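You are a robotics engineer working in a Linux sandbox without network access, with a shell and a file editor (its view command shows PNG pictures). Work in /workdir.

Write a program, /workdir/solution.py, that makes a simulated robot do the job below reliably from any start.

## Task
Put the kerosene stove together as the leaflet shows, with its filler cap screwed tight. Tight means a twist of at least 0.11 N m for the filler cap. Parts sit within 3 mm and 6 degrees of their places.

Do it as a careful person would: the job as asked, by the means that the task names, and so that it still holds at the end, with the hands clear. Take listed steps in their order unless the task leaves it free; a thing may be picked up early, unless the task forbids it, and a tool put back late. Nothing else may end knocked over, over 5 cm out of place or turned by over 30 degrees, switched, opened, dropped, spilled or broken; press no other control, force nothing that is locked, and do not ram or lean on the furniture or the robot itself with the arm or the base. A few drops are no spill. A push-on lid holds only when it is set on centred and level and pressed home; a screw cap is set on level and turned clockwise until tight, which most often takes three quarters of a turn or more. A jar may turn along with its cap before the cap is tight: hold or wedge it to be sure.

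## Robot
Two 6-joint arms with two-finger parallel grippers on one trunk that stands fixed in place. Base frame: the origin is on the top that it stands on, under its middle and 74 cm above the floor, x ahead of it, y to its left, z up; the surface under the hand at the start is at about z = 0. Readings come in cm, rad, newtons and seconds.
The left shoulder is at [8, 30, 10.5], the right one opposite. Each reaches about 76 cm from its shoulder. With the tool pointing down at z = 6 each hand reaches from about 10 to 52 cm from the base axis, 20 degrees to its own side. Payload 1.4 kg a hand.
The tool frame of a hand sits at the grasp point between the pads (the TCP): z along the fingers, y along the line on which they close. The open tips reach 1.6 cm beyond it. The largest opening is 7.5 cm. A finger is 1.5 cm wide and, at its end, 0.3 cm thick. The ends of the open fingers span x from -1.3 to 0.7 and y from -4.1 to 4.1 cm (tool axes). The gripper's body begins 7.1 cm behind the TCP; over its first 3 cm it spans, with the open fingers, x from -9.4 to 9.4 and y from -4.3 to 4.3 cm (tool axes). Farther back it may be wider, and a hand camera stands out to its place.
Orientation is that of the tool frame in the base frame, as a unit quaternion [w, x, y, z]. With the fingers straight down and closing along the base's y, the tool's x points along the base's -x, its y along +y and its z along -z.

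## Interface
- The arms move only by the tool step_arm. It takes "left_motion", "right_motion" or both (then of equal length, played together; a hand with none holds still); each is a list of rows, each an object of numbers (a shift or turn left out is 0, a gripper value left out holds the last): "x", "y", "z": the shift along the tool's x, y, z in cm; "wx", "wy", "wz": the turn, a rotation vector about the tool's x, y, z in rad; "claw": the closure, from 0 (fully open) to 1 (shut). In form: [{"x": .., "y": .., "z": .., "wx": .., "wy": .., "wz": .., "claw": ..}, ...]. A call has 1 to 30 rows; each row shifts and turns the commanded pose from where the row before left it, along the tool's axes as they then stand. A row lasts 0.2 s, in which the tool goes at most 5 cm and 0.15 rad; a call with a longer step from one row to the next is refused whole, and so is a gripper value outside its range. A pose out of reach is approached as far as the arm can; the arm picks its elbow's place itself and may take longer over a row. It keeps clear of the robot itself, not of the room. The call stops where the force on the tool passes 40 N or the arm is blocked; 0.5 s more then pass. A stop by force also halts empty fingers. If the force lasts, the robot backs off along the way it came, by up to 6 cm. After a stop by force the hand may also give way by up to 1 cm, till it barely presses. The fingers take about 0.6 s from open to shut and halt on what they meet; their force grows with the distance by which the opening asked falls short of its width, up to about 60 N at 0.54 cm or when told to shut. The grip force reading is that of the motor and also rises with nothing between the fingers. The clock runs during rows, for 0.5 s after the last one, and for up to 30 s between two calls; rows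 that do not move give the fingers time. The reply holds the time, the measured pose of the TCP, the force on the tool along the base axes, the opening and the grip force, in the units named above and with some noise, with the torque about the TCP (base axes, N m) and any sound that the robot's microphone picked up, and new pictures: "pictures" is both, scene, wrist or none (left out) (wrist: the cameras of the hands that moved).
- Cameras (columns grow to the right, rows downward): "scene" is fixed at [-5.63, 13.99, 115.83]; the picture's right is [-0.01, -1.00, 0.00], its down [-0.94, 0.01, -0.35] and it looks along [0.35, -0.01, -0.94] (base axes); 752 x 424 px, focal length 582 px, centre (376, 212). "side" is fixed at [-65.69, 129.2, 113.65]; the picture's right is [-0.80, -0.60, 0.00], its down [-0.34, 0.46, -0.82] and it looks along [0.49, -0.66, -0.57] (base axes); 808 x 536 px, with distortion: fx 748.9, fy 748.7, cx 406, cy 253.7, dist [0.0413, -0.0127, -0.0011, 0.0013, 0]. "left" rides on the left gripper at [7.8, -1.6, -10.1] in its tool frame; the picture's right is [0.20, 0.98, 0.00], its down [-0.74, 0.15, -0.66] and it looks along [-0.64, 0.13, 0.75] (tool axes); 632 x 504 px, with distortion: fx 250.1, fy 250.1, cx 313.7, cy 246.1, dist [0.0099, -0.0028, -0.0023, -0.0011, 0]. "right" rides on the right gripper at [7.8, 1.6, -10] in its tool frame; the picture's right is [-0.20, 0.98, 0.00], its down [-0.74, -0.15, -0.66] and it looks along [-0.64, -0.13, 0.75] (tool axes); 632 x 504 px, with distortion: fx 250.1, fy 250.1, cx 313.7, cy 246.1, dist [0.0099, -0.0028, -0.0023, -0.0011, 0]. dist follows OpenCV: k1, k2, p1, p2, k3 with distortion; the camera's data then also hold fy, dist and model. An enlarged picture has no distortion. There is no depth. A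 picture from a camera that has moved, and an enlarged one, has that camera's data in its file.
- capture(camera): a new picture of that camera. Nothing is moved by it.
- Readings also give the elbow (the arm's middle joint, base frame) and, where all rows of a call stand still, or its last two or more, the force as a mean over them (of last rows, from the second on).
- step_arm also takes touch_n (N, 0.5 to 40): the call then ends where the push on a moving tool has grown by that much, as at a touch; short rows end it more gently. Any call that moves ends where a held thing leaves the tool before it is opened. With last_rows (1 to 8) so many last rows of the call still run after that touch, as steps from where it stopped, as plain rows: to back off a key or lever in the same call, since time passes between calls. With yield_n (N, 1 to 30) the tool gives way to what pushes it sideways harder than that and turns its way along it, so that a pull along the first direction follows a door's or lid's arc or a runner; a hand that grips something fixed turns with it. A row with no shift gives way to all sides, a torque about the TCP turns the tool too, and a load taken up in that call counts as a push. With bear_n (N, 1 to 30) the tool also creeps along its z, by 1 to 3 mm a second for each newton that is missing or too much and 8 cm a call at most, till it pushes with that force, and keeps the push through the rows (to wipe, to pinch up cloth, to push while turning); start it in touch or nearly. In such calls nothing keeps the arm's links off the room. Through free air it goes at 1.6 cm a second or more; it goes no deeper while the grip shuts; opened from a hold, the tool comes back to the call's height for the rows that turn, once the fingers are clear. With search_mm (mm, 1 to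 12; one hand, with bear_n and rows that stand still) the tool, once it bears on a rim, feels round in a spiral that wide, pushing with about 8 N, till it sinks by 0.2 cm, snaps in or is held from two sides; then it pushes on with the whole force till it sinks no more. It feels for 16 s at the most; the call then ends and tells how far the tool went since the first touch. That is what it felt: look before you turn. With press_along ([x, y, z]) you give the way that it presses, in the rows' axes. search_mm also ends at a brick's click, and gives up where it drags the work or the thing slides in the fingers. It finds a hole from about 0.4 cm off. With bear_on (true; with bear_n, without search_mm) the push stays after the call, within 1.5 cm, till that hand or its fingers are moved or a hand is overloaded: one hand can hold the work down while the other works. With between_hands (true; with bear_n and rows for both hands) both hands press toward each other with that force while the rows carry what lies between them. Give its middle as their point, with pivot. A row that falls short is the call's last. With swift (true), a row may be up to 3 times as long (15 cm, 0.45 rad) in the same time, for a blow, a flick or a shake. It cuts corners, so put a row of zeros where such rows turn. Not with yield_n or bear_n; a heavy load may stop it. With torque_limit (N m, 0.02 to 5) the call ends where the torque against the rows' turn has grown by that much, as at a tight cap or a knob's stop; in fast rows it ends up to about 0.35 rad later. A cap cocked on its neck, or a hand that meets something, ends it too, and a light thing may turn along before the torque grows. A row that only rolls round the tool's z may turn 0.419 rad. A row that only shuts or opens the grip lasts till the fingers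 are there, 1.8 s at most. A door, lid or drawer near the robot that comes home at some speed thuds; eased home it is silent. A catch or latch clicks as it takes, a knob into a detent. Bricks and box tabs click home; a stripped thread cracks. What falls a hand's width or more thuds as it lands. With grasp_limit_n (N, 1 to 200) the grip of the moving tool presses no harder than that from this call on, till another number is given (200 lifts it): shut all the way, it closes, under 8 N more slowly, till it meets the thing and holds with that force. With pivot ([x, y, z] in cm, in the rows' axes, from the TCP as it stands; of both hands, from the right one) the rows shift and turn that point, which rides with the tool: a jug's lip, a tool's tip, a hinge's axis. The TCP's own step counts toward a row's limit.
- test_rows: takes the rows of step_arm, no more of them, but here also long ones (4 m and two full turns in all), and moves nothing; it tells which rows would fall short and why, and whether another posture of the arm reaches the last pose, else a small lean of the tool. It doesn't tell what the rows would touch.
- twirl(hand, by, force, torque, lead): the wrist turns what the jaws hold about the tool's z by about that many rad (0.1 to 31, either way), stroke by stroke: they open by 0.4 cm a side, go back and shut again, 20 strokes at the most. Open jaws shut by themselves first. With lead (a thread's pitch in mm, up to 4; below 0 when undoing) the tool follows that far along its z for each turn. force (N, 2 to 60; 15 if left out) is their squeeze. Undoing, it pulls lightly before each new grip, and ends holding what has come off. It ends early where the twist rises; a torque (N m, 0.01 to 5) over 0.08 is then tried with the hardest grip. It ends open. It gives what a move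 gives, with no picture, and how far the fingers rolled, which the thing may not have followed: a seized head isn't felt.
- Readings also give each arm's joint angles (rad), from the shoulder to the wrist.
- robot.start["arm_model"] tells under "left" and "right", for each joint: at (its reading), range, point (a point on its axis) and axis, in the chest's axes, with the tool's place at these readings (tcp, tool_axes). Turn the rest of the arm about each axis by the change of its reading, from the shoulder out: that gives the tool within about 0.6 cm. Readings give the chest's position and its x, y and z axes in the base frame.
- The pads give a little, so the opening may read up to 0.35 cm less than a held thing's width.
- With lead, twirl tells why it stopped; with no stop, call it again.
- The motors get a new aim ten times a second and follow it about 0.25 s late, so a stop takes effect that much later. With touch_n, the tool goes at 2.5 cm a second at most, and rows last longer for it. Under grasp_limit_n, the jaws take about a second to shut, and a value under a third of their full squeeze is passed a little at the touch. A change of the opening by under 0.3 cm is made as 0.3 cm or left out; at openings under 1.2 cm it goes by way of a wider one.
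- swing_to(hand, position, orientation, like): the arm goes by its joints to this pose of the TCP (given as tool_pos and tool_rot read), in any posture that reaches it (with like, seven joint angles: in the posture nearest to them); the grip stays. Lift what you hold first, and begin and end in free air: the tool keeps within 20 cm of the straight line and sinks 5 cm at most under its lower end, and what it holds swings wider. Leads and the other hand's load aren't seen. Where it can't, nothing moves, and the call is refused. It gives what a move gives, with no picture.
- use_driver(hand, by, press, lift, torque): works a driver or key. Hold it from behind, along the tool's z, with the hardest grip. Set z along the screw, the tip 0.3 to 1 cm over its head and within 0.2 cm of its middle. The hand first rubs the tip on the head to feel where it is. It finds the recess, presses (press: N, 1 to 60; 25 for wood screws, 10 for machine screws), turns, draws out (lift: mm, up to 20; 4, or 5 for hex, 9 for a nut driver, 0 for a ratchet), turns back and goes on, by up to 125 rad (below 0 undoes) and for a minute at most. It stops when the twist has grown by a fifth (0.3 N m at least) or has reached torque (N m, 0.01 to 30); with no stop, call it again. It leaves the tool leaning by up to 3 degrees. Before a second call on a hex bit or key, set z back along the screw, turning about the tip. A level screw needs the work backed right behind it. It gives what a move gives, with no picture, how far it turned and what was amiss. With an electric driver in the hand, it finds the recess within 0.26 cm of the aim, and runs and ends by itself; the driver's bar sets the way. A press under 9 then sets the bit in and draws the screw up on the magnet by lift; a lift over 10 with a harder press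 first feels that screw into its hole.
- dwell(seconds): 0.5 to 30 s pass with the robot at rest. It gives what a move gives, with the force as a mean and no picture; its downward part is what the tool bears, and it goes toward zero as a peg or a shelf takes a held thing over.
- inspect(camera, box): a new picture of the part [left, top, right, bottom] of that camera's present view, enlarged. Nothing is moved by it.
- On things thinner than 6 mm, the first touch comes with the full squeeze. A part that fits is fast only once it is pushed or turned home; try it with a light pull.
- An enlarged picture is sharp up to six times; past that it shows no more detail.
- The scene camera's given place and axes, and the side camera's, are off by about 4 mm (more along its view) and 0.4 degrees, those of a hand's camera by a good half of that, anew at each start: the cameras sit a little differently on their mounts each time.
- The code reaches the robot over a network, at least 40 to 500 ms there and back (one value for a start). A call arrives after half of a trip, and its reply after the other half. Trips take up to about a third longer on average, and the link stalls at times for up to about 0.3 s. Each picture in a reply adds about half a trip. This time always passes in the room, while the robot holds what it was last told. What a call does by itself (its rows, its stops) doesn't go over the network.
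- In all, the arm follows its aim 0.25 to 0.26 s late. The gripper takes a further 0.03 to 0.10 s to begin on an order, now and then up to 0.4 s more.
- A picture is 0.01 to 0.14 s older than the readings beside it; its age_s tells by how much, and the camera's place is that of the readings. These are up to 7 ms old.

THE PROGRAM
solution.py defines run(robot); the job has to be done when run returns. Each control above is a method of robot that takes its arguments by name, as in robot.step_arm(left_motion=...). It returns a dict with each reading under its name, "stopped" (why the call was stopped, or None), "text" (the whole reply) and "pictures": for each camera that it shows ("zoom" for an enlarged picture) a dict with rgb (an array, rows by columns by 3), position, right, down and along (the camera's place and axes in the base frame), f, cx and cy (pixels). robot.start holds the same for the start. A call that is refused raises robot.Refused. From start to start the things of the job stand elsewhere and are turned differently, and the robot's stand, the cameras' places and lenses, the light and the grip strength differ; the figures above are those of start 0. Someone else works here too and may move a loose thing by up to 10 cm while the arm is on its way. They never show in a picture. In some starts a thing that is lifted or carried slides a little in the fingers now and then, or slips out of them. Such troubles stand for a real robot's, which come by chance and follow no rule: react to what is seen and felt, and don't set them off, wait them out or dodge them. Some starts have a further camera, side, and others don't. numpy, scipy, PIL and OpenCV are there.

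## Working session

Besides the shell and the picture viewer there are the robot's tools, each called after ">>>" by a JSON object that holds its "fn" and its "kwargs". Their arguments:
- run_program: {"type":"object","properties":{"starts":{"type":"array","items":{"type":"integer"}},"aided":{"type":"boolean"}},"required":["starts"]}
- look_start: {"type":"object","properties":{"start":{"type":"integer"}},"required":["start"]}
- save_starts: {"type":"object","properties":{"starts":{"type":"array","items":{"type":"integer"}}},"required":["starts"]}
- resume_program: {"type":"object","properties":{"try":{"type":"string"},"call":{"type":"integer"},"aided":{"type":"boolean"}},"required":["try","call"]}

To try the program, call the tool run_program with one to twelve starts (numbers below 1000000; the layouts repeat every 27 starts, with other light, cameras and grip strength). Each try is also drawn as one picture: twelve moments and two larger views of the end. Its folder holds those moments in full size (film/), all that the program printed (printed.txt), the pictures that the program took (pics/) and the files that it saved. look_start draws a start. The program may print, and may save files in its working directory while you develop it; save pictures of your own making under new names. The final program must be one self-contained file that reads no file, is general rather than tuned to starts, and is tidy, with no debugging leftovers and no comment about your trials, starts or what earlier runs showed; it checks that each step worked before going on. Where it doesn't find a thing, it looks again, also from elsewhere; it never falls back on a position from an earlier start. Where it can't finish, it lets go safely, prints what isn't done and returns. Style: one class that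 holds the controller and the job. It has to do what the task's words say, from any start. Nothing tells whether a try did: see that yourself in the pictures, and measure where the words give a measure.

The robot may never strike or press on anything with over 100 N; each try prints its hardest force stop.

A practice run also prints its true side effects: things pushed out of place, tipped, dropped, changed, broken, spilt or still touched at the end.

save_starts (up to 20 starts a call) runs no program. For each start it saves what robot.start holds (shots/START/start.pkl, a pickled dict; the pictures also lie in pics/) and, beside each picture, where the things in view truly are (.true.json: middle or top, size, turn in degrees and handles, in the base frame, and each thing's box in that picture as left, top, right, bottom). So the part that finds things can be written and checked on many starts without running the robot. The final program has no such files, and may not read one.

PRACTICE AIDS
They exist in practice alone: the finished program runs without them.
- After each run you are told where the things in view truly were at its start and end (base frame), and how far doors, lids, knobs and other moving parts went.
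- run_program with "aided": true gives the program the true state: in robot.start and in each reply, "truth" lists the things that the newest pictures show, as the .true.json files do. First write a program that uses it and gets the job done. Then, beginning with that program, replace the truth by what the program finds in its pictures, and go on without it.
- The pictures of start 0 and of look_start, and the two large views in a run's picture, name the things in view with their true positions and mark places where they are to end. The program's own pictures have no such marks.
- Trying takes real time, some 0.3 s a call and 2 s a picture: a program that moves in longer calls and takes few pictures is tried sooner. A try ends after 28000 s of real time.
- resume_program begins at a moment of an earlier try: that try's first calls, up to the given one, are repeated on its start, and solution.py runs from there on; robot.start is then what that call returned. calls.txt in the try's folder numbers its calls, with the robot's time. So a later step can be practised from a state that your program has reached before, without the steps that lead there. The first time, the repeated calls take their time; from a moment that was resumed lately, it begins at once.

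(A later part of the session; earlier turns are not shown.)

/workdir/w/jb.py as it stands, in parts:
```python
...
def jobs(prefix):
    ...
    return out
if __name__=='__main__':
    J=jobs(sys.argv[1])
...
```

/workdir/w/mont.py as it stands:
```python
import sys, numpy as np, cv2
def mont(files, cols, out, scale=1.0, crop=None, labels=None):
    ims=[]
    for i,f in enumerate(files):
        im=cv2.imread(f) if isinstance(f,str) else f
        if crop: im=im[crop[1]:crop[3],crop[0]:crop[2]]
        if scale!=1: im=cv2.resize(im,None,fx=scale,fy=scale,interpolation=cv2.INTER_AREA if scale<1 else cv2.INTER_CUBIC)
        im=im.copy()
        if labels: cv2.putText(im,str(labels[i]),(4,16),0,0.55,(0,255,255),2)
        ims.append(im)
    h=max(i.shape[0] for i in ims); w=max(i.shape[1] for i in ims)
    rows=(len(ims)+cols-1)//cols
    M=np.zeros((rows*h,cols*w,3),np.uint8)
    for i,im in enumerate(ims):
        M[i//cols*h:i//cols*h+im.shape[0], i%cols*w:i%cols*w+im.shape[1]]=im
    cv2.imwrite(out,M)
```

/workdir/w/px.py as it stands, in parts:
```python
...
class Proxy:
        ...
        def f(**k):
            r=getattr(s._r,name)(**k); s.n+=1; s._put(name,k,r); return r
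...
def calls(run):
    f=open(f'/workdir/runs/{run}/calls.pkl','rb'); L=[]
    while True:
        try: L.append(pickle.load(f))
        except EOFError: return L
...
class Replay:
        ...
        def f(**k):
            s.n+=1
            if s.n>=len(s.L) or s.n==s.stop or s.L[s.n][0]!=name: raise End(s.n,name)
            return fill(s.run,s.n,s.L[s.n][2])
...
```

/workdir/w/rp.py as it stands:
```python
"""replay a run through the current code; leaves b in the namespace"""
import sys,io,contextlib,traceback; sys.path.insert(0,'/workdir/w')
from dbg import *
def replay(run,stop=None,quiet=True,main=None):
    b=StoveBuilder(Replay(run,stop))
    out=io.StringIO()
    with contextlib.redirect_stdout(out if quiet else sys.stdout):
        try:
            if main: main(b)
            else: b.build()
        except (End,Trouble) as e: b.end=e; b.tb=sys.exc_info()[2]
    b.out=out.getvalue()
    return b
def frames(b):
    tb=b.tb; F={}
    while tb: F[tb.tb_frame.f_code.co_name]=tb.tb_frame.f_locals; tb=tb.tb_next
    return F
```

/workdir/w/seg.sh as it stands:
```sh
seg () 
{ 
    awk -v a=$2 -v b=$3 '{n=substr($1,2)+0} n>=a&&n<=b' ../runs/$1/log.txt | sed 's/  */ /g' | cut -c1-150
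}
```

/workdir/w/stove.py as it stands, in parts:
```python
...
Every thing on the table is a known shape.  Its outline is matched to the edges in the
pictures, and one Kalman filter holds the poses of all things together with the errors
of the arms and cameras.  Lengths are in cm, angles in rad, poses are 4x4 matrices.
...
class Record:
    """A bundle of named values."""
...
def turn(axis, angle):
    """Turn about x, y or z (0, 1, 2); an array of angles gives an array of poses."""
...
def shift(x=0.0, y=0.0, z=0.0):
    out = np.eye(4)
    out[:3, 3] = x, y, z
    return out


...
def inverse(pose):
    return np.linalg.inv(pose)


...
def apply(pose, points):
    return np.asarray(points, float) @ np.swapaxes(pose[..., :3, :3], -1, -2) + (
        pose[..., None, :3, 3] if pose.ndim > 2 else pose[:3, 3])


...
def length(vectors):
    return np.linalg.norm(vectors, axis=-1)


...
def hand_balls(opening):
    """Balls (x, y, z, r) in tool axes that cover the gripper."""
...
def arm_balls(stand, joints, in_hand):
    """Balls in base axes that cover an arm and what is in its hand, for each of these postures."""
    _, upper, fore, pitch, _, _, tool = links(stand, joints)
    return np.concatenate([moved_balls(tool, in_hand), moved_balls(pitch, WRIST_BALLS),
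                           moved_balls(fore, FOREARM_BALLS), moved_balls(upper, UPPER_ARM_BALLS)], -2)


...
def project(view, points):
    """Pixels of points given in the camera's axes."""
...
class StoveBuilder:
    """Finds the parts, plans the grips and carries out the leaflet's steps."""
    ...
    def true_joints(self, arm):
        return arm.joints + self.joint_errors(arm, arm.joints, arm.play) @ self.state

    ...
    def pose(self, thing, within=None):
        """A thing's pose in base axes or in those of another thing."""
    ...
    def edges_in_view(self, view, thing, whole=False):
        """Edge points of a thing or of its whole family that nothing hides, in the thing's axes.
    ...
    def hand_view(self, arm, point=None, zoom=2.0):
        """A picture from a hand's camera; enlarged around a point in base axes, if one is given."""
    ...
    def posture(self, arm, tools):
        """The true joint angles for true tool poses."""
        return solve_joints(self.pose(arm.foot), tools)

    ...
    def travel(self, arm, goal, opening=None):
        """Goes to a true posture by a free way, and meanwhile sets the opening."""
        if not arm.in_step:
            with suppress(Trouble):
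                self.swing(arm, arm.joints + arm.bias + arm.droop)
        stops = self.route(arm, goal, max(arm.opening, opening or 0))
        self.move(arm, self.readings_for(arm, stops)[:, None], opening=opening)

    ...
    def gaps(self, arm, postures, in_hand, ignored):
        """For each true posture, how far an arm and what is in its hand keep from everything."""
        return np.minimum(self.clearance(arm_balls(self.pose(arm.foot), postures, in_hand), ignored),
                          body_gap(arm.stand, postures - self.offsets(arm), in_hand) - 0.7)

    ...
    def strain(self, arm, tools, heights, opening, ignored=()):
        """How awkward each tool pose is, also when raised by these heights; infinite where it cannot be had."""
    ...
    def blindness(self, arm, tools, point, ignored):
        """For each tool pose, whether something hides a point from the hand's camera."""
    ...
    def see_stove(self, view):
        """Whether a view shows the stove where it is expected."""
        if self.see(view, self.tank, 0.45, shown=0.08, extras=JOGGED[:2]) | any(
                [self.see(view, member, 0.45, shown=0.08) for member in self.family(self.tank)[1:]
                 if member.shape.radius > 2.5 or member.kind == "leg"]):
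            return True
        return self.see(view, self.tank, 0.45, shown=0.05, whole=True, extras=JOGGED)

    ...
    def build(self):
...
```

View /tmp/m.png

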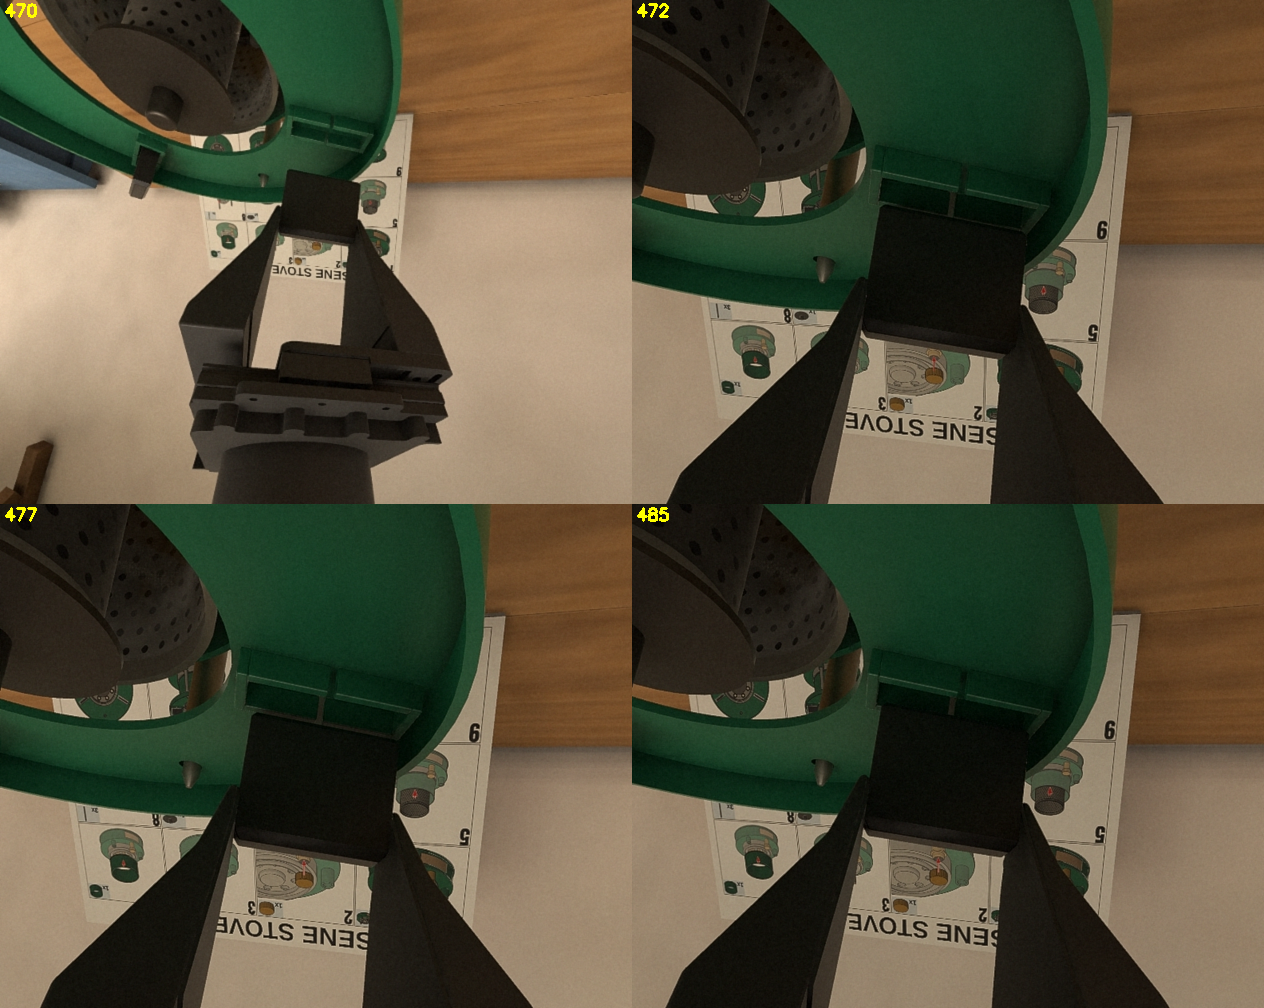

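```bash
cd /workdir/w; cat > t44.py <<'EOF'
"""t44 COLS HALF RUN:n ... overlay of held part and seat parent after the step's updates, zoomed on the held part"""
from rp import *
ims=[]
for a in sys.argv[3:]:
    run,n=a.split(':')[:2]; n=int(n); got=[]
    orig=StoveBuilder.hand_view
    def hv(b,*x,**k):
        v=orig(b,*x,**k); got.append(v); return v
    StoveBuilder.hand_view=hv; b=replay(run,n); StoveBuilder.hand_view=orig
    view=got[-1]; F=frames(b); job=F['mount']['job']
    seat=b.pose(job.seat.parent)@job.target
    c=project(view,apply(inverse(b.pose(view.camera))@seat,(0,0,job.seat.depth+0.5))); h=float(sys.argv[2]); k=300/h
    M=np.array([[k,0,300-k*c[0]],[0,k,300-k*c[1]]]); im=cv2.warpAffine(np.ascontiguousarray(view.rgb[...,::-1]),M,(600,600),flags=cv2.INTER_CUBIC)
    im=(255*(im/255)**.55).astype(np.uint8)
    for t,col in ((job.thing,(0,255,255)),(job.seat.parent,(0,0,255))):
        P=b.edges_in_view(view,t)[0]; u=project(view,apply(b.pose(t,view.camera),P))
        for p in (u-c)*k+300: cv2.circle(im,(int(p[0]*8),int(p[1]*8)),9,col,-1,cv2.LINE_AA,3)
    ims.append(im)
mont(ims,int(sys.argv[1]),'/tmp/m.png',labels=[a[4:] for a in sys.argv[3:]])
EOF
grep -n "class Replay" -A28 dbg.py; time python3 t44.py 2 150 014_start14:472 014_start14:477
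```

```text
real	1m0.200s
user	1m28.636s
sys	0m0.471s
```

View /tmp/m.png

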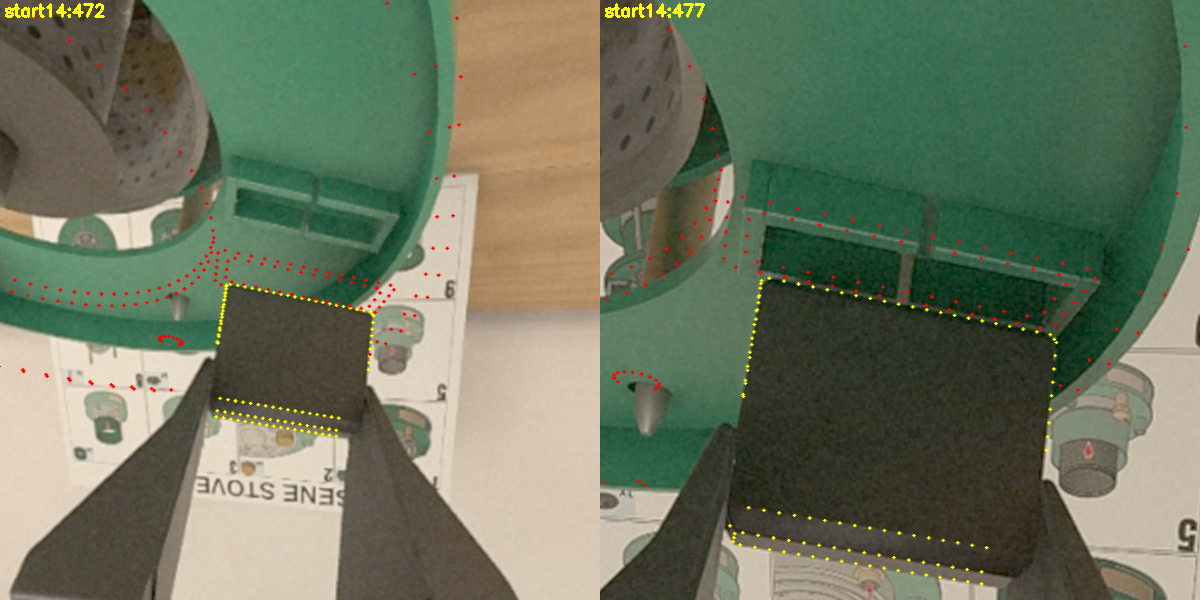

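```bash
cd /workdir/w; sed -i 's/b=replay(run,n)/b=replay(run,n+1)/' t44.py; python3 t44.py 2 130 014_start14:472 014_start14:485 014_start5:447 014_start26:633; . ./seg.sh; seg 014_start5 440 455; seg 014_start26 622 640
```

```text
[440] check tank 0.68 0.34 0.4
[440] check wick rack 0.77 1.0 1.13
[440] check leg rack 0.81 1.0 13.8
[440] check support 0.88 1.0 1.85
[440] check support 0.73 1.0 0.21
[440] ===== support right 6.03 tilt 0.85 w 4.3 t 638.3 
[443] see support True share 0.77 shown 1.00 sur 12 rank 0 [-0.01 0.04 0.04 -1.96 -1.13 1.61]
[443] see support True share 0.74 shown 1.00 sur 1 rank 0 [-0.01 0.01 0.01 -0.05 -0.38 0.15]
[444] miss [ 0.05 -0. 0.01 0.3 0.33 2.87]
[445] miss [-0.01 0.06 0.01 1.08 1.46 0.66]
[446] miss [-0.06 0.09 0.05 0.16 0.34 -0.16]
[447] width 4.3 60.5 astray [-0.1 0.05 0.03 -0.08 -0.21 0.34]
[448] lifted 1.5 2.76 4.3
[450] see support True share 0.77 shown 0.73 sur 10 rank 0 [-0.2 0.12 -0.07 -0.48 -1.16 -1.79]
[450] see plate True share 0.72 shown 0.48 sur 2 rank 0 [ 0.01 0.01 0. 0.38 0.65 -0.17]
[450] see wide sleeve True share 0.59 shown 0.16 sur 0 rank 0 [-0. 0. 0. 0.12 -0.04 0.13]
[450] see narrow sleeve True share 0.89 shown 0.08 sur 3 rank 0 [-0.02 0. -0.01 0.37 0.29 -0.12]
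[450] see spreader True share 0.78 shown 1.00 sur 2 rank 0 [-0. 0.01 0.01 0.31 0.04 0.12]
[452] see support True share 0.59 shown 0.77 sur 1 rank 0 [-0.01 -0.01 0.01 0.03 -0.05 -0.16]
[452] see plate True share 0.63 shown 0.38 sur 3 rank 0 [ 0.01 -0. -0.02 0.15 0.47 -0.16]
[452] see wide sleeve True share 0.70 shown 0.10 sur 0 rank 0 [-0. -0.01 -0. 0.02 -0.04 0.1 ]
[452] see spreader True share 0.73 shown 0.43 sur 1 rank 0 [ 0.01 -0. 0. -0. -0.02 0.17]
[452] miss [-0.04 0.07 -0.01 -0.97 -0.61 -3.58]
[453] miss [-0.03 0.04 0. -0.37 -0.06 -0.82]
[454] dip [-0.09 0.21 0.07 -3.73 -0.95 -9.2 ] F [0.6, 1.1, 5.0]
[622] see plate True share 0.68 shown 0.29 sur 0 rank 0 [ 0. 0.01 -0.02 -0.25 0.37 0.15]
[622] see wide sleeve True share 0.67 shown 0.09 sur 1 rank 0 [ 0. -0. 0. 0.16 0.23 -0.16]
[622] see spreader True share 0.58 shown 0.17 sur 0 rank 0 [-0. 0. -0. -0.01 -0.02 0.01]
[622] see support True share 0.71 shown 0.78 sur 2 rank 0 [-0.14 -0.04 -0.06 -0.26 0.46 0.94]
[622] seated [-0.14 -0.04 -0.06 -0.19 0.37 0.87] felt 0.05 True
[622] ===== support left 2.85 tilt 0.5 w 1.12 t 886.7 
[625] check tank 0.0 0.0 0.0
[625] check leg rack 0.89 0.29 0.62
[625] check support 0.87 1.0 4.85
[627] see support False share 0.55 shown 1.00 sur 19 rank 0 [-0.1 -0.03 0.05 1.01 -4.78 1.27]
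[627] see support True share 0.71 shown 1.00 sur 4 rank 1 [ 0.2 -0.09 0.12 0.82 -4.08 1.82]
[628] miss [-0. 0. -0.05 2.65 -1.08 1.14]
[629] miss [-0.04 0.01 0.03 0.4 0.08 0.9 ]
[630] width 1.13 50.8 astray [-0.04 0.02 -0.01 -0.2 -0.29 -0.92]
[631] lifted 1.5 2.15 1.13
[633] see support True share 0.64 shown 0.40 sur 7 rank 0 [-0.03 0.03 0. -0.65 -0.45 -1.28]
[633] see tank True share 0.52 shown 0.21 sur 0 rank 0 [ 0. -0.01 -0.01 0.26 -0.31 0.33]
[633] see plate True share 0.63 shown 0.75 sur 7 rank 0 [ 0. 0.04 0.02 -0.37 0.63 0.02]
[633] see drum True share 0.77 shown 0.08 sur 1 rank 0 [ 0. 0. 0. 0.25 -0.11 0.09]
[633] see wide sleeve True share 0.52 shown 0.25 sur 0 rank 0 [ 0. 0. -0. -0. -0.04 -0.06]
[633] see spreader True share 0.91 shown 0.31 sur 0 rank 0 [ 0. 0. 0. 0.03 0.08 -0.08]
[633] see leg True share 0.63 shown 0.20 sur 0 rank 0 [-0. 0.01 -0. -0.01 -0. -0.01]
[633] see leg False share 0.42 shown 0.13 sur 0 rank 0 [-0.01 -0. -0. 0. -0.06 0.01]
[635] see support True share 0.70 shown 0.46 sur 2 rank 0 [-0. -0.01 0.01 -0.25 -0.23 -0.02]
[635] see tank True share 0.68 shown 0.11 sur 1 rank 0 [ 0. -0.02 0.02 -0.31 0. -0.16]
[635] see plate True share 0.72 shown 0.62 sur 3 rank 0 [ 0.01 0.03 -0.01 0.32 0.12 0.09]
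[635] see wide sleeve True share 0.75 shown 0.19 sur 1 rank 0 [ 0. 0.01 0. 0.2 0.01 -0.09]
[635] see spreader True share 0.84 shown 0.26 sur 0 rank 0 [-0. -0. 0. 0.04 0.09 -0.04]
[635] see leg True share 0.87 shown 0.21 sur 2 rank 0 [ 0. -0.01 -0. 0.33 0.16 -0.04]
[635] see leg True share 0.79 shown 0.18 sur 1 rank 0 [-0.04 -0.01 -0. 0.03 0.08 0.39]
[635] miss [ 0.03 -0.02 -0. -0.08 0.16 -0.79]
[636] dip [ 0.08 0.23 -0.04 -2.72 0.46 -9.67] F [-0.5, 0.7, 2.9]
[638] see support True share 0.86 shown 0.47 sur 3 rank 1 [ 0.03 0.2 0.07 -3.47 -0.27 0.79]
[638] see tank True share 0.68 shown 0.11 sur 0 rank 0 [ 0. -0. -0. 0.04 0.18 -0.1 ]
[638] see plate True share 0.66 shown 0.62 sur 1 rank 0 [-0. 0. -0.01 -0.33 -0.01 -0.12]
[638] see drum True share 0.63 shown 0.08 sur 1 rank 0 [ 0. -0. 0. 0.21 -0.11 0.02]
[638] see wide sleeve True share 0.69 shown 0.19 sur 1 rank 0 [ 0. 0. -0. 0.05 0. -0.16]
[638] see spreader True share 0.77 shown 0.27 sur 0 rank 0 [ 0. -0.01 0. -0.04 0.01 -0.1 ]
[638] see leg True share 0.86 shown 0.20 sur 0 rank 0 [ 0. -0. 0. 0.16 0.06 -0.04]
[638] see leg True share 0.85 shown 0.19 sur 0 rank 0 [-0.01 0. -0. 0.05 -0.02 0.01]
[638] miss [ 0.03 -0.02 -0.12 3.1 -0.43 -1.27]
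[639] miss [-0.01 0.06 0.01 0.63 -0.27 -1.99]
[640] miss [-0.01 0.06 -0. -0.57 0.32 -1.39]Traceback (most recent call last):
  File "/workdir/w/t44.py", line 17, in <module>
    for p in (u-c)*k+300: cv2.circle(im,(int(p[0]*8),int(p[1]*8)),9,col,-1,cv2.LINE_AA,3)
                          ~~~~~~~~~~^^^^^^^^^^^^^^^^^^^^^^^^^^^^^^^^^^^^^^^^^^^^^^^^^^^^^
cv2.error: OpenCV(4.12.0) :-1: error: (-5:Bad argument) in function 'circle'
> Overload resolution failed:
>  - Can't parse 'center'. Sequence item with index 0 has a wrong type
>  - Can't parse 'center'. Sequence item with index 0 has a wrong type
```

View /tmp/m.png

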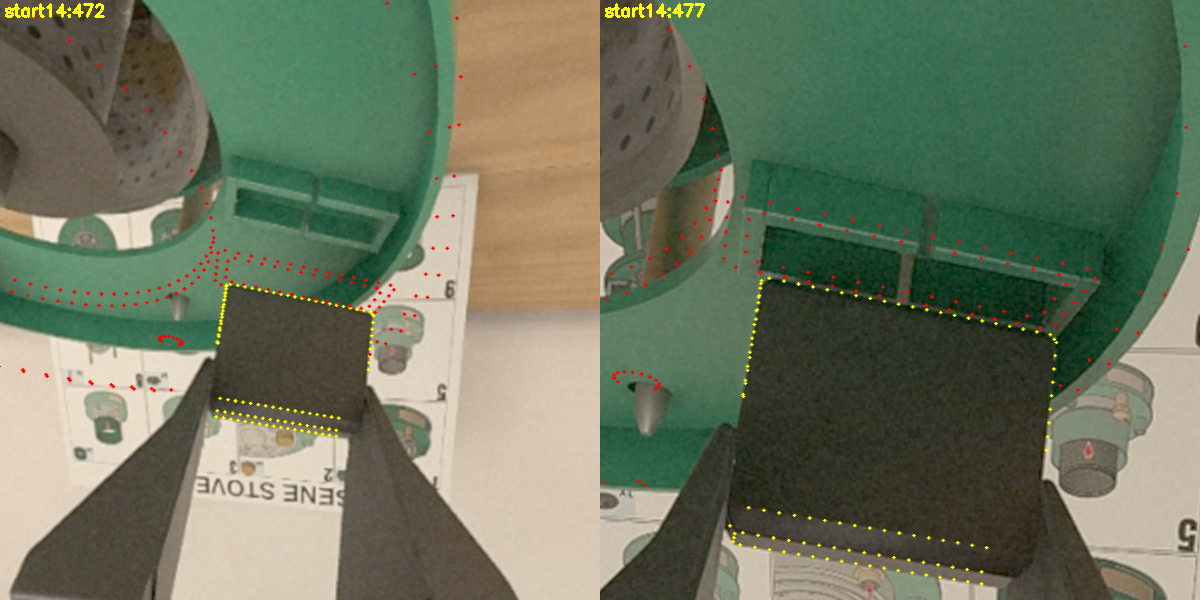

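```bash
cd /workdir/w; cat > snap.py <<'EOF'
"""snap.py RUN... : replays and stores the builder's state before and after each aim(), with the view"""
from rp import *
import copy,pickle,os,stove
os.makedirs('/tmp/snap',exist_ok=True)
def dump(b):
    r=b.robot; b.robot=None; rep=b.reply; b.reply={k:v for k,v in rep.items() if k!='pictures'}
    return r,rep
for run in sys.argv[1:]:
    out=[]; views=[]
    oh,oa=StoveBuilder.hand_view,StoveBuilder.aim
    def hv(b,*x,**k):
        v=oh(b,*x,**k); views.append(v); del views[:-1]; return v
    def aim(b,job,*x,**k):
        s0=b.state.copy(),b.spread.astype(np.float64).copy()
        try: return oa(b,job,*x,**k)
        finally:
            n=b.robot.n; r,rep=dump(b); end=b.__dict__.pop('end',None)
            pickle.dump(dict(b=b,job=job,view=views[-1],before=s0,n=n),open(f'/tmp/snap/{run}_{n}_{job.thing.kind.split()[0]}.pkl','wb'))
            b.robot,b.reply=r,rep
    StoveBuilder.hand_view,StoveBuilder.aim=hv,aim
    try: b=replay(run)
    except Exception as e: print(run,'EXC',repr(e))
    StoveBuilder.hand_view,StoveBuilder.aim=oh,oa
EOF
export OMP_NUM_THREADS=1 OPENBLAS_NUM_THREADS=1
(python3 snap.py 014_start4 014_start5 014_start13 014_start2 014_start6 014_start0 & python3 snap.py 014_start14 014_start16 014_start26 014_start3 014_start1 014_start7; wait); ls /tmp/snap | wc -l; du -sh /tmp/snap; df -h /tmp | tail -1
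```

```text
639
1.8G	/tmp/snap
/dev/vda        252G  5.6G   76G   7% /
```

```bash
cd /workdir/w; cat > sv.py <<'EOF'
"""helpers on snapshots"""
from dbg import *
import pickle,glob,stove
def load(f):
    if not f.startswith('/'): f=glob.glob('/tmp/snap/'+f.replace(':','_')+'_*.pkl')[0]
    d=Record(**pickle.load(open(f,'rb'))); d.b.note=lambda *a:None; d.name=f.split('/')[-1][4:-4]; return d
def files(pat):
    return sorted(glob.glob('/tmp/snap/'+pat),key=lambda f:(f.split('_')[1],int(f.split('_')[2])))
def overlay(d,h=130,size=600,things=None,c=None,gamma=.55,r=9):
    b,job,view=d.b,d.job,d.view
    seat=b.pose(job.seat.parent)@job.target
    if c is None: c=project(view,apply(inverse(b.pose(view.camera))@seat,(0,0,job.seat.depth+0.5)))
    s=size/2; k=s/h
    M=np.array([[k,0,s-k*c[0]],[0,k,s-k*c[1]]]); im=cv2.warpAffine(np.ascontiguousarray(view.rgb[...,::-1]),M,(size,size),flags=cv2.INTER_CUBIC)
    im=(255*(im/255)**gamma).astype(np.uint8)
    for t,col in things or ((job.thing,(0,255,255)),(job.seat.parent,(0,0,255))):
        P=b.edges_in_view(view,t)[0]; u=project(view,apply(b.pose(t,view.camera),P))
        for p in np.clip((u-c)*k+s,-1e4,1e4): cv2.circle(im,(int(p[0]*8),int(p[1]*8)),r,col,-1,cv2.LINE_AA,3)
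    return im
if __name__=='__main__':
    ds=[load(a) for a in sys.argv[3:]]
    mont([overlay(d,float(sys.argv[2])) for d in ds],int(sys.argv[1]),'/tmp/m.png',labels=[d.name for d in ds])
EOF
python3 sv.py 2 130 014_start14:472 014_start14:485 014_start5:452 014_start26:635
```

```text
(no output)
```

View /tmp/m.png

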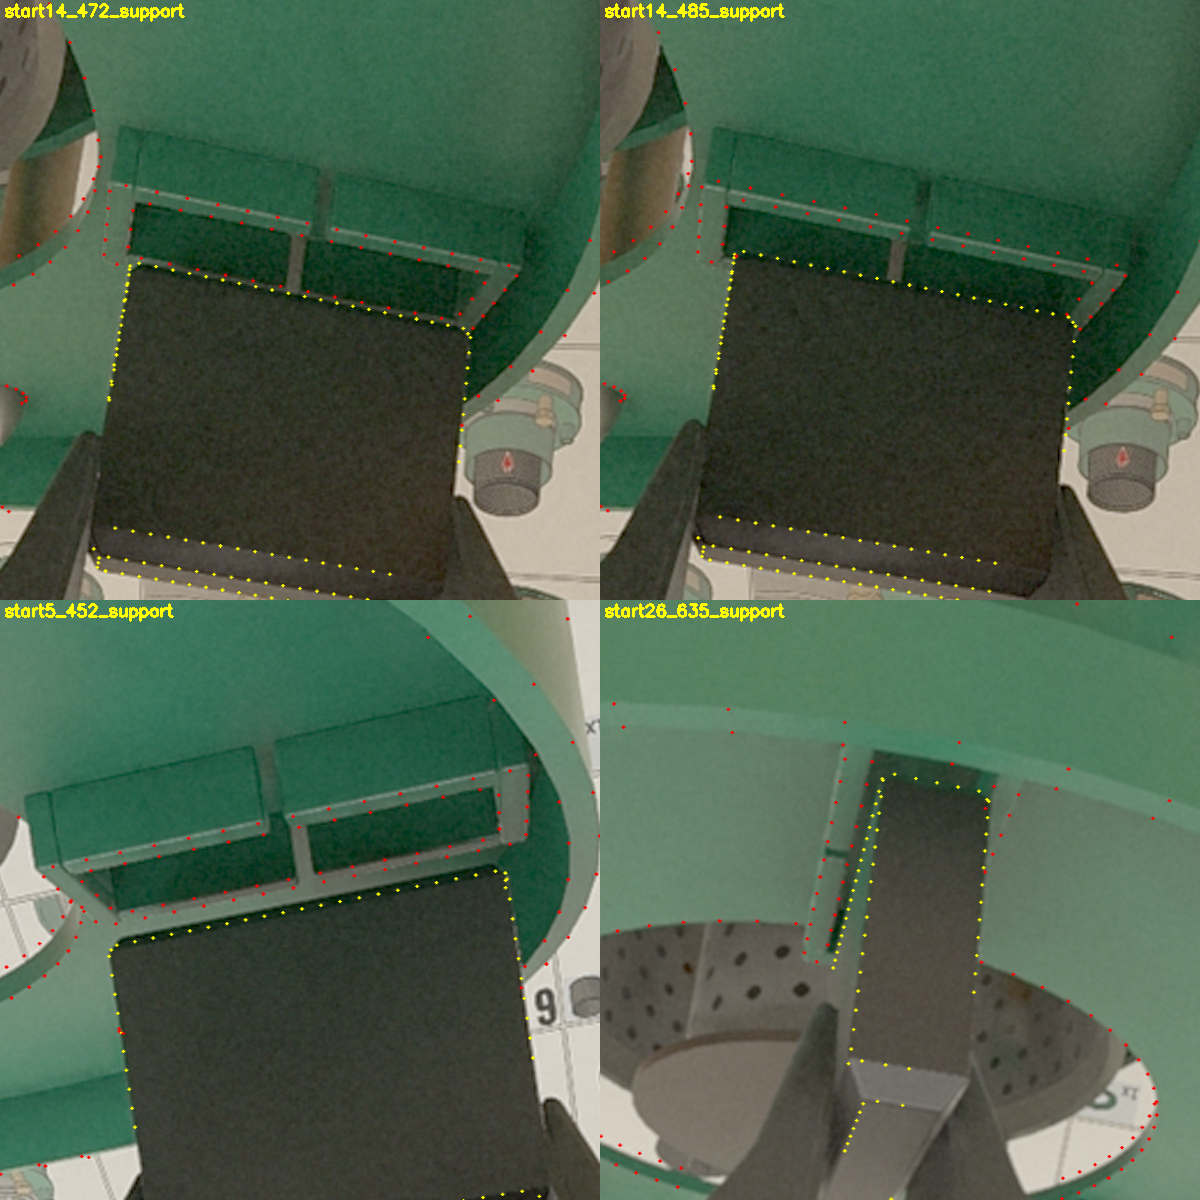

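```bash
cd /workdir/w; cat > t45.py <<'EOF'
from sv import *
import collections
R=collections.defaultdict(list); last=None
for f in files('*.pkl'):
    d=load(f); b,job=d.b,d.job; arm=job.arm
    seat=b.pose(job.seat.parent)@job.target; p=apply(seat,(0,0,job.seat.depth+0.2))
    if b.pose(job.thing)[2,3]-p[2]>0.8: continue
    key=(f.split('_')[1],job.thing.number)
    if key==last: continue
    last=key
    balls=arm_balls(b.pose(arm.foot),b.true_joints(arm),hand_balls(arm.opening))
    out=[]
    eye=b.pose(b.scene)[:3,3]; u=(eye-p)/length(eye-p); q=balls[:,:3]-p
    g=(length(q-np.outer(np.maximum(q@u,0),u))-balls[:,3]).min()
    e=b.pose(arm.camera)[:3,3]-p
    R[job.thing.kind].append((g,np.degrees(np.arcsin(e[2]/length(e))),job.grip.tilt,length(e)))
for k,v in R.items():
    v=np.array(v); print(k,len(v),'scene clear',(v[:,0]>0.3).mean().round(2),'elev',np.percentile(v[:,1],[5,50,95]).round(),'tilt',np.percentile(v[:,2],[5,50,95]),'dist',np.median(v[:,3]).round())
EOF
python3 t45.py; python3 - <<'EOF'
import sys; sys.path.insert(0,'/workdir/w')
from jb import *
J=[j for j in jobs('014') if j['kind']=='wick tube' and j['dips'] and not j['relay']]
for name,sel in (('rank0',lambda j:all(h[2]==0 for h in j['held'][:2])),('wide',lambda j:any(h[2]>0 for h in j['held'][:2]))):
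    S=[j for j in J if sel(j) and j['held']]
    print(name,len(S),sum(len(j['dips'])==1 and j['dips'][0]>-3.5 for j in S))
    if name=='rank0':
        for j in S:
            if not(len(j['dips'])==1 and j['dips'][0]>-3.5): print(j['s'],j['n'],j['side'],j['tilt'],[h[1] for h in j['held'][:2]],np.round(j['dips']),j.get('down',[0]*6)[5],j['trouble'])
        print(np.round(sorted(j['dips'][0] for j in S),0))
EOF
```

```text
cap 12 scene clear 0.17 elev [42. 51. 58.] tilt [0.   0.15 0.3 ] dist 14.0
wick tube 93 scene clear 0.27 elev [32. 43. 54.] tilt [0.35 0.5  0.73] dist 17.0
drum 11 scene clear 0.36 elev [27. 35. 40.] tilt [0.5  0.65 0.85] dist 19.0
wide sleeve 10 scene clear 0.8 elev [34. 37. 51.] tilt [0.417 0.85  0.85 ] dist 18.0
narrow sleeve 10 scene clear 0.3 elev [40. 43. 57.] tilt [0.403 0.85  0.85 ] dist 18.0
spreader 9 scene clear 0.0 elev [21. 35. 37.] tilt [0.5  0.5  0.77] dist 15.0
leg 24 scene clear 0.38 elev [45. 55. 57.] tilt [0.5  0.5  0.85] dist 21.0
plate 6 scene clear 1.0 elev [12. 24. 36.] tilt [0.275 0.575 0.8  ] dist 16.0
support 14 scene clear 0.0 elev [16. 28. 47.] tilt [0.273 0.65  0.85 ] dist 14.0
rank0 53 44
2 286 r 0.5 [0.68, 0.74] [-7. -7. -7. -8. -8. -7.] 0 ck tube does not go in
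4 80 l 0.5 [0.78, 0.64] [-6. -7. -1.] 0.13 
4 160 l 0.35 [0.76, 0.81] [-4.] 1.83 
4 183 l 0.5 [0.84, 0.77] [-4.] -0.39 
4 244 l 0.85 [0.87, 0.83] [-4.] -1.42 
6 359 r 0.35 [0.73, 0.76] [-6. -1.] 0.66 
13 150 r 0.5 [0.77, 0.63] [-7. -0.] -0.41 
13 196 r 0.35 [0.67, 0.75] [-8. -3.] -0.14 
13 288 r 0.35 [0.69, 0.72] [-5.] -0.23 
[-8. -7. -7. -6. -6. -5. -4. -4. -4. -3. -3. -3. -2. -2. -2. -2. -2. -2. -2. -2. -2. -2. -2. -2. -2. -2. -1. -1. -1. -1. -1. -1. -1. -1. -1. -1. -1. -1. -1. -1. -0. -0. -0.  0.  0.  1.  1.  1.  1.
  2.  2.  3.  4.]
wide 42 11
```

```bash
cd /workdir/w; cat solution_dev.py; cat dbg.py; ls; grep -n "class Replay" -A30 *.py | head -60
```

```text
import sys,time,traceback; sys.path.insert(0,'/workdir/w')
from stove import *
from px import Proxy
np.set_printoptions(suppress=True,linewidth=200)
def run(robot):
    so=sys.stdout; sys.stdout=open('log.txt','w')
    import shutil; shutil.copy('/workdir/w/stove.py','stove_used.py')
    b=StoveBuilder(Proxy(robot))
    try: b.build()
    except Exception: traceback.print_exc(file=sys.stdout); so.write('EXCEPTION\n')
    finally: print('cpu',time.process_time()); sys.stdout.flush(); sys.stdout=so
import sys,pickle,time,cv2,numpy as np,json
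sys.path.insert(0,'/workdir/w')
from mont import mont
np.set_printoptions(precision=3,suppress=True,linewidth=200)
import stove as S
from stove import *
def overlay(b,view,things,k=1,im=None,col=(0,0,255)):
    if im is None: im=cv2.resize(np.ascontiguousarray(view.rgb[...,::-1]),None,fx=k,fy=k,interpolation=cv2.INTER_CUBIC if k>1 else cv2.INTER_AREA)
    for t in things:
        P,_,_=b.edges_in_view(view,t)
        for u in project(view,apply(b.pose(t,view.camera),P)): cv2.circle(im,(int(((u[0]+.5)*k-.5)*8),int(((u[1]+.5)*k-.5)*8)),5,col,-1,cv2.LINE_AA,3)
    return im

from px import *
class R8:
    def __init__(s,L): s.start=L[0][2]; s.q=[r for n,k,r in L if k.get('camera')=='scene']
    def capture(s,**k): return s.q.pop(0)
    inspect=capture
import glob,os
def survey_builder(s):
    """builder with arms parked and the scene view of layout s"""
    runs=sorted(glob.glob(f'/workdir/runs/*_start{s}/calls.pkl'))
    if runs:
        run=runs[0].split('/')[-2]; L=calls(run); i=[n for n,c in enumerate(L) if c[0]=='capture' and c[1]['camera']=='scene'][0]
        L=[(c[0],c[1],fill(run,n,c[2])) for n,c in enumerate(L[:i+10]) if n==0 or n>=i]; q=PARKED
    else:
        L=pickle.load(open(f'/workdir/runs/008_start{s}/log.pkl','rb')); q={h:np.array([0,-1.1,1,-.3,0,0]) for h in PARKED}
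    b=StoveBuilder(R8(L))
    for a in b.arms: a.body.shape=arm_shape(a.stand,q[a.side])
    v=b.scene_view()
    return b,v
def topmap(b,v):
    im=edge_map(v,b.pose(b.scene),0)[1][...,::-1].copy(); im[b.table==0]//=2
    for t in b.solid_things():
        if t.kind not in ('arm','trunk'):
            P=apply(b.pose(t),t.shape.points); e=b.pose(b.scene)[:3,3]; P=e+(P-e)*(e[2]/(e[2]-P[:,2:]))
            for u in (P[:,:2]-(MAP_X[0],MAP_Y[0]))/MAP_STEP: cv2.circle(im,(int(u[0]),int(u[1])),1,(0,0,255),-1)
    return np.ascontiguousarray(im.transpose(1,0,2)[::-1,::-1])
__pycache__
body_data.pkl
body_fit.pkl
bound.pkl
build.py
cams10.pkl
dbg.py
dev.py
ed.py
ef.py
fits.pkl
fits2.pkl
fits_012_start11.pkl
fits_012_start16.pkl
fits_012_start17.pkl
fits_012_start18.pkl
fits_012_start22.pkl
fits_012_start3.pkl
fits_012_start5.pkl
jb.py
kin.py
lay
lg.py
m0.png
m1.png
m2.png
mont.py
moves.pkl
o1.txt
o2.txt
obs3.pkl
px.py
rp.py
s_body.py
s_geo.py
s_survey.py
seg.sh
sim.py
snap.py
solution_dev.py
src
src_012
stove.py
sv.py
t1.py
t10.py
t11.py
t12.py
t13.py
t14.py
t15.py
t16.py
t17.py
t18.py
t19.py
t2.py
t20.py
t21.py
t22.py
t23.py
t24.py
t25.py
t26.py
t27.py
t28.py
t29.py
t3.py
t30.py
t31.py
t32.py
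t33.py
t34.py
t35.py
t36.py
t37.py
t38.py
t39.py
t4.py
t40.py
t41.py
t42.py
t43.py
t44.py
t45.py
t5.py
t6.py
t7.py
t8.py
t9.py
tab.py
tp.pkl
tp2.pkl
tr.py
vis0.py
px.py:35:class Replay:
px.py-36-    class Refused(Exception): pass
px.py-37-    def __init__(s,run,stop=None):
px.py-38-        s.run=run; s.L=calls(run); s.n=0; s.start=fill(run,0,s.L[0][2]); s.stop=stop
px.py-39-    def __getattr__(s,name):
px.py-40-        def f(**k):
px.py-41-            s.n+=1
px.py-42-            if s.n>=len(s.L) or s.n==s.stop or s.L[s.n][0]!=name: raise End(s.n,name)
px.py-43-            return fill(s.run,s.n,s.L[s.n][2])
px.py-44-        return f
```

```bash
cd /workdir/w; cat px.py; cat build.py ed.py; sed -n 470,482p ../runs/014_start14/calls.txt | cut -c1-200; python3 - <<'EOF'
from px import *
L=calls('014_start14')
for n in range(470,478): print(n,L[n][0],L[n][2]['t'])
EOF
```

```text
"""Logging proxy and replay robot."""
import pickle,time,os,glob,numpy as np,cv2,json
def strip(r):
    r=dict(r); r.pop('text',None) if not r.get('stopped') and 'keep' not in r else None
    r['pictures']={c:{k:v for k,v in p.items() if k!='rgb'} for c,p in (r.get('pictures') or {}).items()}
    return r
class Proxy:
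    def __init__(s,robot):
        s._r=robot; s.start=robot.start; s.Refused=robot.Refused; s.n=0; s.f=open('calls.pkl','wb'); s._put('start',{},robot.start)
    def _put(s,name,k,r):
        q=strip(r)
        q['text']=r.get('text')
        odd=[l for l in (r.get('text') or '').split('\n') if not l.startswith(('t:','left_','right_','chest','left joints allow','right joints allow','stops so far')) and l.strip()]
        if odd and name not in('start','capture','inspect'): print(f'[{s.n}] TEXT',name,' | '.join(odd)[:400])
        pickle.dump((name,k,q),s.f); s.f.flush()
    def __getattr__(s,name):
        def f(**k):
            r=getattr(s._r,name)(**k); s.n+=1; s._put(name,k,r); return r
        return f
def calls(run):
    f=open(f'/workdir/runs/{run}/calls.pkl','rb'); L=[]
    while True:
        try: L.append(pickle.load(f))
        except EOFError: return L
_N={}
def picfile(run,n,c):
    if run not in _N:
        nums=sorted({int(os.path.basename(f).split('_')[0]) for f in glob.glob(f'/workdir/runs/{run}/pics/*.png')})
        _N[run]=dict(zip([i for i,x in enumerate(calls(run)) if x[2]['pictures']],nums))
    return f'/workdir/runs/{run}/pics/{_N[run][n]:03d}_{c}.png'
def fill(run,n,r):
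    r=dict(r); r['pictures']={c:dict(p,rgb=cv2.imread(picfile(run,n,c))[...,::-1].copy()) for c,p in r['pictures'].items()}
    return r
class End(BaseException): pass
class Replay:
    class Refused(Exception): pass
    def __init__(s,run,stop=None):
        s.run=run; s.L=calls(run); s.n=0; s.start=fill(run,0,s.L[0][2]); s.stop=stop
    def __getattr__(s,name):
        def f(**k):
            s.n+=1
            if s.n>=len(s.L) or s.n==s.stop or s.L[s.n][0]!=name: raise End(s.n,name)
            return fill(s.run,s.n,s.L[s.n][2])
        return f
import glob
s=''.join(open(f).read() for f in sorted(glob.glob('/workdir/w/src/[a-z]_*.py')))
open('/workdir/w/stove.py','w').write(s)
A,B,C,D,E=[f'/workdir/w/src/{n}.py' for n in('a_base','b_est','c_motion','d_plan','e_job')]
def sub(f,a,b,n=1):
    s=open(f).read(); assert s.count(a)>=1,(f,a); open(f,'w').write(s.replace(a,b) if n==0 else s.replace(a,b,n))
def between(f,a,b,new):
    s=open(f).read(); i=s.index(a); j=s.index(b,i) if b else len(s); open(f,'w').write(s[:i]+new+s[j:])
470 668.0 s capture
471 669.4 s step_arm
472 669.4 s inspect
473 670.3 s step_arm
474 671.1 s step_arm
475 672.0 s step_arm
476 672.8 s step_arm
477 672.9 s inspect
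478 673.8 s step_arm
479 674.5 s step_arm
480 675.3 s step_arm
481 676.0 s step_arm
482 676.8 s step_armTraceback (most recent call last):
  File "<stdin>", line 3, in <module>
KeyError: 't'
```

```bash
cd /workdir/w; cat > rs.py <<'EOF'
"""rs.py RUN N : replays RUN with its own code until call N has returned (and been processed) and pickles the builder and job"""
import sys,importlib.util,pickle,io,contextlib
sys.path.insert(0,'/workdir/w')
run,n=sys.argv[1],int(sys.argv[2])
spec=importlib.util.spec_from_file_location('stove',f'/workdir/runs/{run}/stove_used.py'); stove=importlib.util.module_from_spec(spec); sys.modules['stove']=stove; spec.loader.exec_module(stove)
from px import *
b=stove.StoveBuilder(Replay(run,n+1))
with contextlib.redirect_stdout(io.StringIO()):
    try: b.build()
    except End as e: tb=sys.exc_info()[2]; print(e)
F={}
while tb: F[tb.tb_frame.f_code.co_name]=tb.tb_frame.f_locals; tb=tb.tb_next
print(list(F), b.robot.n)
start=b.robot.start; b.robot=None
pickle.dump(dict(b=b,job=F.get('mount',{}).get('job'),start=start,n=n),open(f'/tmp/rs_{run}_{n}.pkl','wb'))
EOF
python3 rs.py 014_start14 475
cat > resume_stub.py <<'EOF'
import sys,time,traceback,pickle,copy; sys.path.insert(0,'/workdir/w')
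from stove import *
from px import Proxy
import exp
np.set_printoptions(suppress=True,linewidth=200)
def run(robot):
    so=sys.stdout; sys.stdout=open('log.txt','w')
    import shutil; shutil.copy('/workdir/w/stove.py','stove_used.py')
    d=pickle.load(open(exp.STATE,'rb')); b=d['b']; b.robot=Proxy(robot); b.robot.start=d['start']
    try: exp.go(b,d['job'])
    except Exception: traceback.print_exc(file=sys.stdout); so.write('EXCEPTION\n')
    finally: print('cpu',time.process_time()); sys.stdout.flush(); sys.stdout=so
EOF
cat > exp.py <<'EOF'
from stove import *
import pickle
STATE='/tmp/rs_014_start14_475.pkl'
def keep(b,job,view,name):
    r=b.robot; b.robot=None; pickle.dump(dict(b=b,job=job,view=view,n=r.n),open(name,'wb')); b.robot=r
def go(b,job):
    arm=job.arm; other=[a for a in b.arms if a is not arm][0]
    p=apply(b.pose(job.seat.parent)@job.target,(0,0,job.seat.depth+0.5))
    keep(b,job,b.hand_view(arm,p,2),'own2.pkl'); keep(b,job,b.hand_view(arm,p,4),'own4.pkl')
    yaws=np.radians(np.arange(0,360,10)); tools=[]
    for tilt,away in product((0.3,0.5,0.7,0.9),(9,14,20,28)):
        tools.append(shift(*p)@turn(2,yaws)@turn(1,np.pi-tilt)@shift(0,0,-away))
    tools=np.vstack(tools); costs=b.strain(other,tools,(0,),other.opening); post=b.posture(other,tools)
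    ok=np.isfinite(costs); g=b.gaps(other,post[ok],hand_balls(other.opening),[other.body]); costs[np.flatnonzero(ok)[g<2.5]]=np.inf
    costs+=10*b.blindness(other,tools,p,[job.thing])
    eyes=apply(tools,b.pose(other.camera,other.hand)[None,:3,3])[:,0]; rays=(eyes-p)/length(eyes-p)[:,None]
    print(np.isfinite(costs).sum())
    for k in range(3):
        i=costs.argmin(); print(k,costs[i],rays[i],length(eyes[i]-p)); costs+=8*np.exp(-length(rays-rays[i])**2/0.15)
        b.travel(other,post[i]); v=b.hand_view(other); b.see_stove(v)
        keep(b,job,b.hand_view(other,p,6),f'other{k}.pkl')
EOF
cp resume_stub.py ../solution.py
```

```text
['<module>', 'build', 'mount', 'set_in', 'lift', 'glide', 'move', 'order', 'f'] 476
```

>>> {"fn": "resume_program", "kwargs": {"try": "014_start14", "call": 475}}

```text
start 14: the program ran to its end; ended at 685 s after 12 calls; force stops 0; side effects: stove rest2 is still touched; picture: runs/015_start14/film.png
truly, at the start (base frame, cm): stove tank middle [32.3, 16.2, 5.2], turned -86.0 degrees; wick tube middle [16.1, -5.6, 4.0], turned -89.0 degrees; wick tube middle [16.1, -9.2, 4.0], turned -89.0 degrees; wick tube middle [16.2, -12.8, 4.0], turned -89.0 degrees; wick tube middle [16.2, -16.4, 4.0], turned -89.0 degrees; wick tube middle [20.5, -5.6, 4.0], turned -89.0 degrees; wick tube middle [20.5, -9.2, 4.0], turned -89.0 degrees; wick tube middle [20.6, -12.8, 4.0], turned -89.0 degrees; wick tube middle [20.6, -16.4, 4.0], turned -89.0 degrees; draught drum middle [47.7, -9.4, 3.9], turned -92.0 degrees; wide burner sleeve middle [31.3, -18.6, 4.9], turned 87.0 degrees; narrow burner sleeve middle [34.6, -5.0, 5.7], turned 106.0 degrees; flame spreader middle [22.6, -35.2, 1.5], turned 78.0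 degrees; stove leg middle [22.1, 48.9, 8.3], turned -93.0 degrees; stove leg middle [21.9, 44.9, 8.3], turned -93.0 degrees; stove leg middle [21.7, 40.9, 8.3], turned -93.0 degrees
truly, at the end (base frame, cm): stove tank middle [32.3, 16.3, 5.2], turned -86.0 degrees; wick tube middle [30.3, 20.1, 9.4], turned -25.0 degrees; wick tube middle [36.1, 18.2, 9.4], turned 20.0 degrees; wick tube middle [28.4, 14.3, 9.4], turned -55.0 degrees; wick tube middle [33.6, 20.3, 9.4], turned -40.0 degrees; wick tube middle [30.9, 12.2, 9.4], turned -39.0 degrees; wick tube middle [34.2, 12.5, 9.4], turned -55.0 degrees; wick tube middle [36.3, 14.9, 9.4], turned -24.0 degrees; wick tube middle [28.2, 17.6, 9.4], turned -40.0 degrees; draught drum middle [32.2, 16.2, 12.7], turned -43.0 degrees; wide burner sleeve middle [32.2, 16.2, 13.7], turned 137.0 degrees; narrow burner sleeve middle [32.4, 16.2, 14.5], turned 125.0 degrees; flame spreader middle [32.4, 16.2, 20.8], turned 97.0 degrees; stove leg middle [42.4, 17.0, 13.7], turned 138.0 degrees; stove leg middle [28.0, 7.2, 13.7], turned 124.0 degrees; stove leg middle [26.8, 24.6, 13.7], turned -146.0 degrees
```

```bash
cd /workdir/w; cat ../runs/015_start14/log.txt | cut -c1-160; python3 - <<'EOF'
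from sv import *
ds=[load(f'/workdir/runs/015_start14/{n}.pkl') for n in ('own4','other0','other1','other2')]
ims=[]
for d in ds:
    b=d.b
    if d.view.camera is not d.job.arm.camera:
        for t in (b.plate,):
            print(b.see(d.view,t,0.3))
    p=apply(b.pose(d.view.camera.parent.parent.parent) if 0 else inverse(b.pose(d.view.camera))@b.pose(d.job.thing),(0,0,0))
    ims.append(overlay(d,3.6*d.view.focal[0]/p[2]))
mont(ims,2,'/tmp/m.png',labels=['own','o0','o1','o2'])
EOF
```

```text
6
0 1.8784191920836293 [-0.50024589 -0.77161959  0.39288327] 31.194569727185545
[5]   see plate True share 0.65 shown 0.56 sur 6 rank 0 [-0.02 -0.01 -0.1   2.23  1.19 -0.52]
[5]   see wide sleeve False share 0.10 shown 0.25 sur 6 rank 0 [-0.01 -0.   -0.    0.08  0.71  0.26]
[5]   see spreader False share 0.28 shown 1.00 sur 4 rank 0 [ 0.   -0.    0.   -0.31  0.48  0.26]
[5]   see leg True share 0.57 shown 0.13 sur 1 rank 0 [ 0.   -0.01  0.01 -0.31  0.06  0.2 ]
1 8.805642327725748 [-0.37624883 -0.86389829  0.33483811] 25.46354325190523
[8]   see plate True share 0.68 shown 0.54 sur 2 rank 0 [-0.02 -0.03 -0.03 -0.08  0.04 -0.73]
[8]   see wide sleeve False share 0.08 shown 0.21 sur 0 rank 0 [ 0.   -0.   -0.    0.03  0.06  0.09]
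[8]   see spreader False share 0.28 shown 1.00 sur 11 rank 0 [-0.   -0.   -0.   -0.52  0.7   0.46]
[8]   see leg True share 0.67 shown 0.11 sur 0 rank 0 [-0.01 -0.01  0.   -0.03  0.02  0.09]
2 12.821506802030644 [-0.64902887 -0.68311417  0.33483811] 25.46354325190523
[11]   see plate True share 0.65 shown 0.54 sur 3 rank 0 [ 0.    0.01 -0.03 -0.12  0.81  0.67]
[11]   see wide sleeve False share 0.15 shown 0.26 sur 13 rank 0 [-0.02  0.01 -0.01  0.4   0.95  0.17]
[11]   see spreader True share 0.47 shown 1.00 sur 19 rank 0 [-0.01 -0.    0.   -0.42  1.15  0.13]
cpu 2.12302524
True
True
True
```

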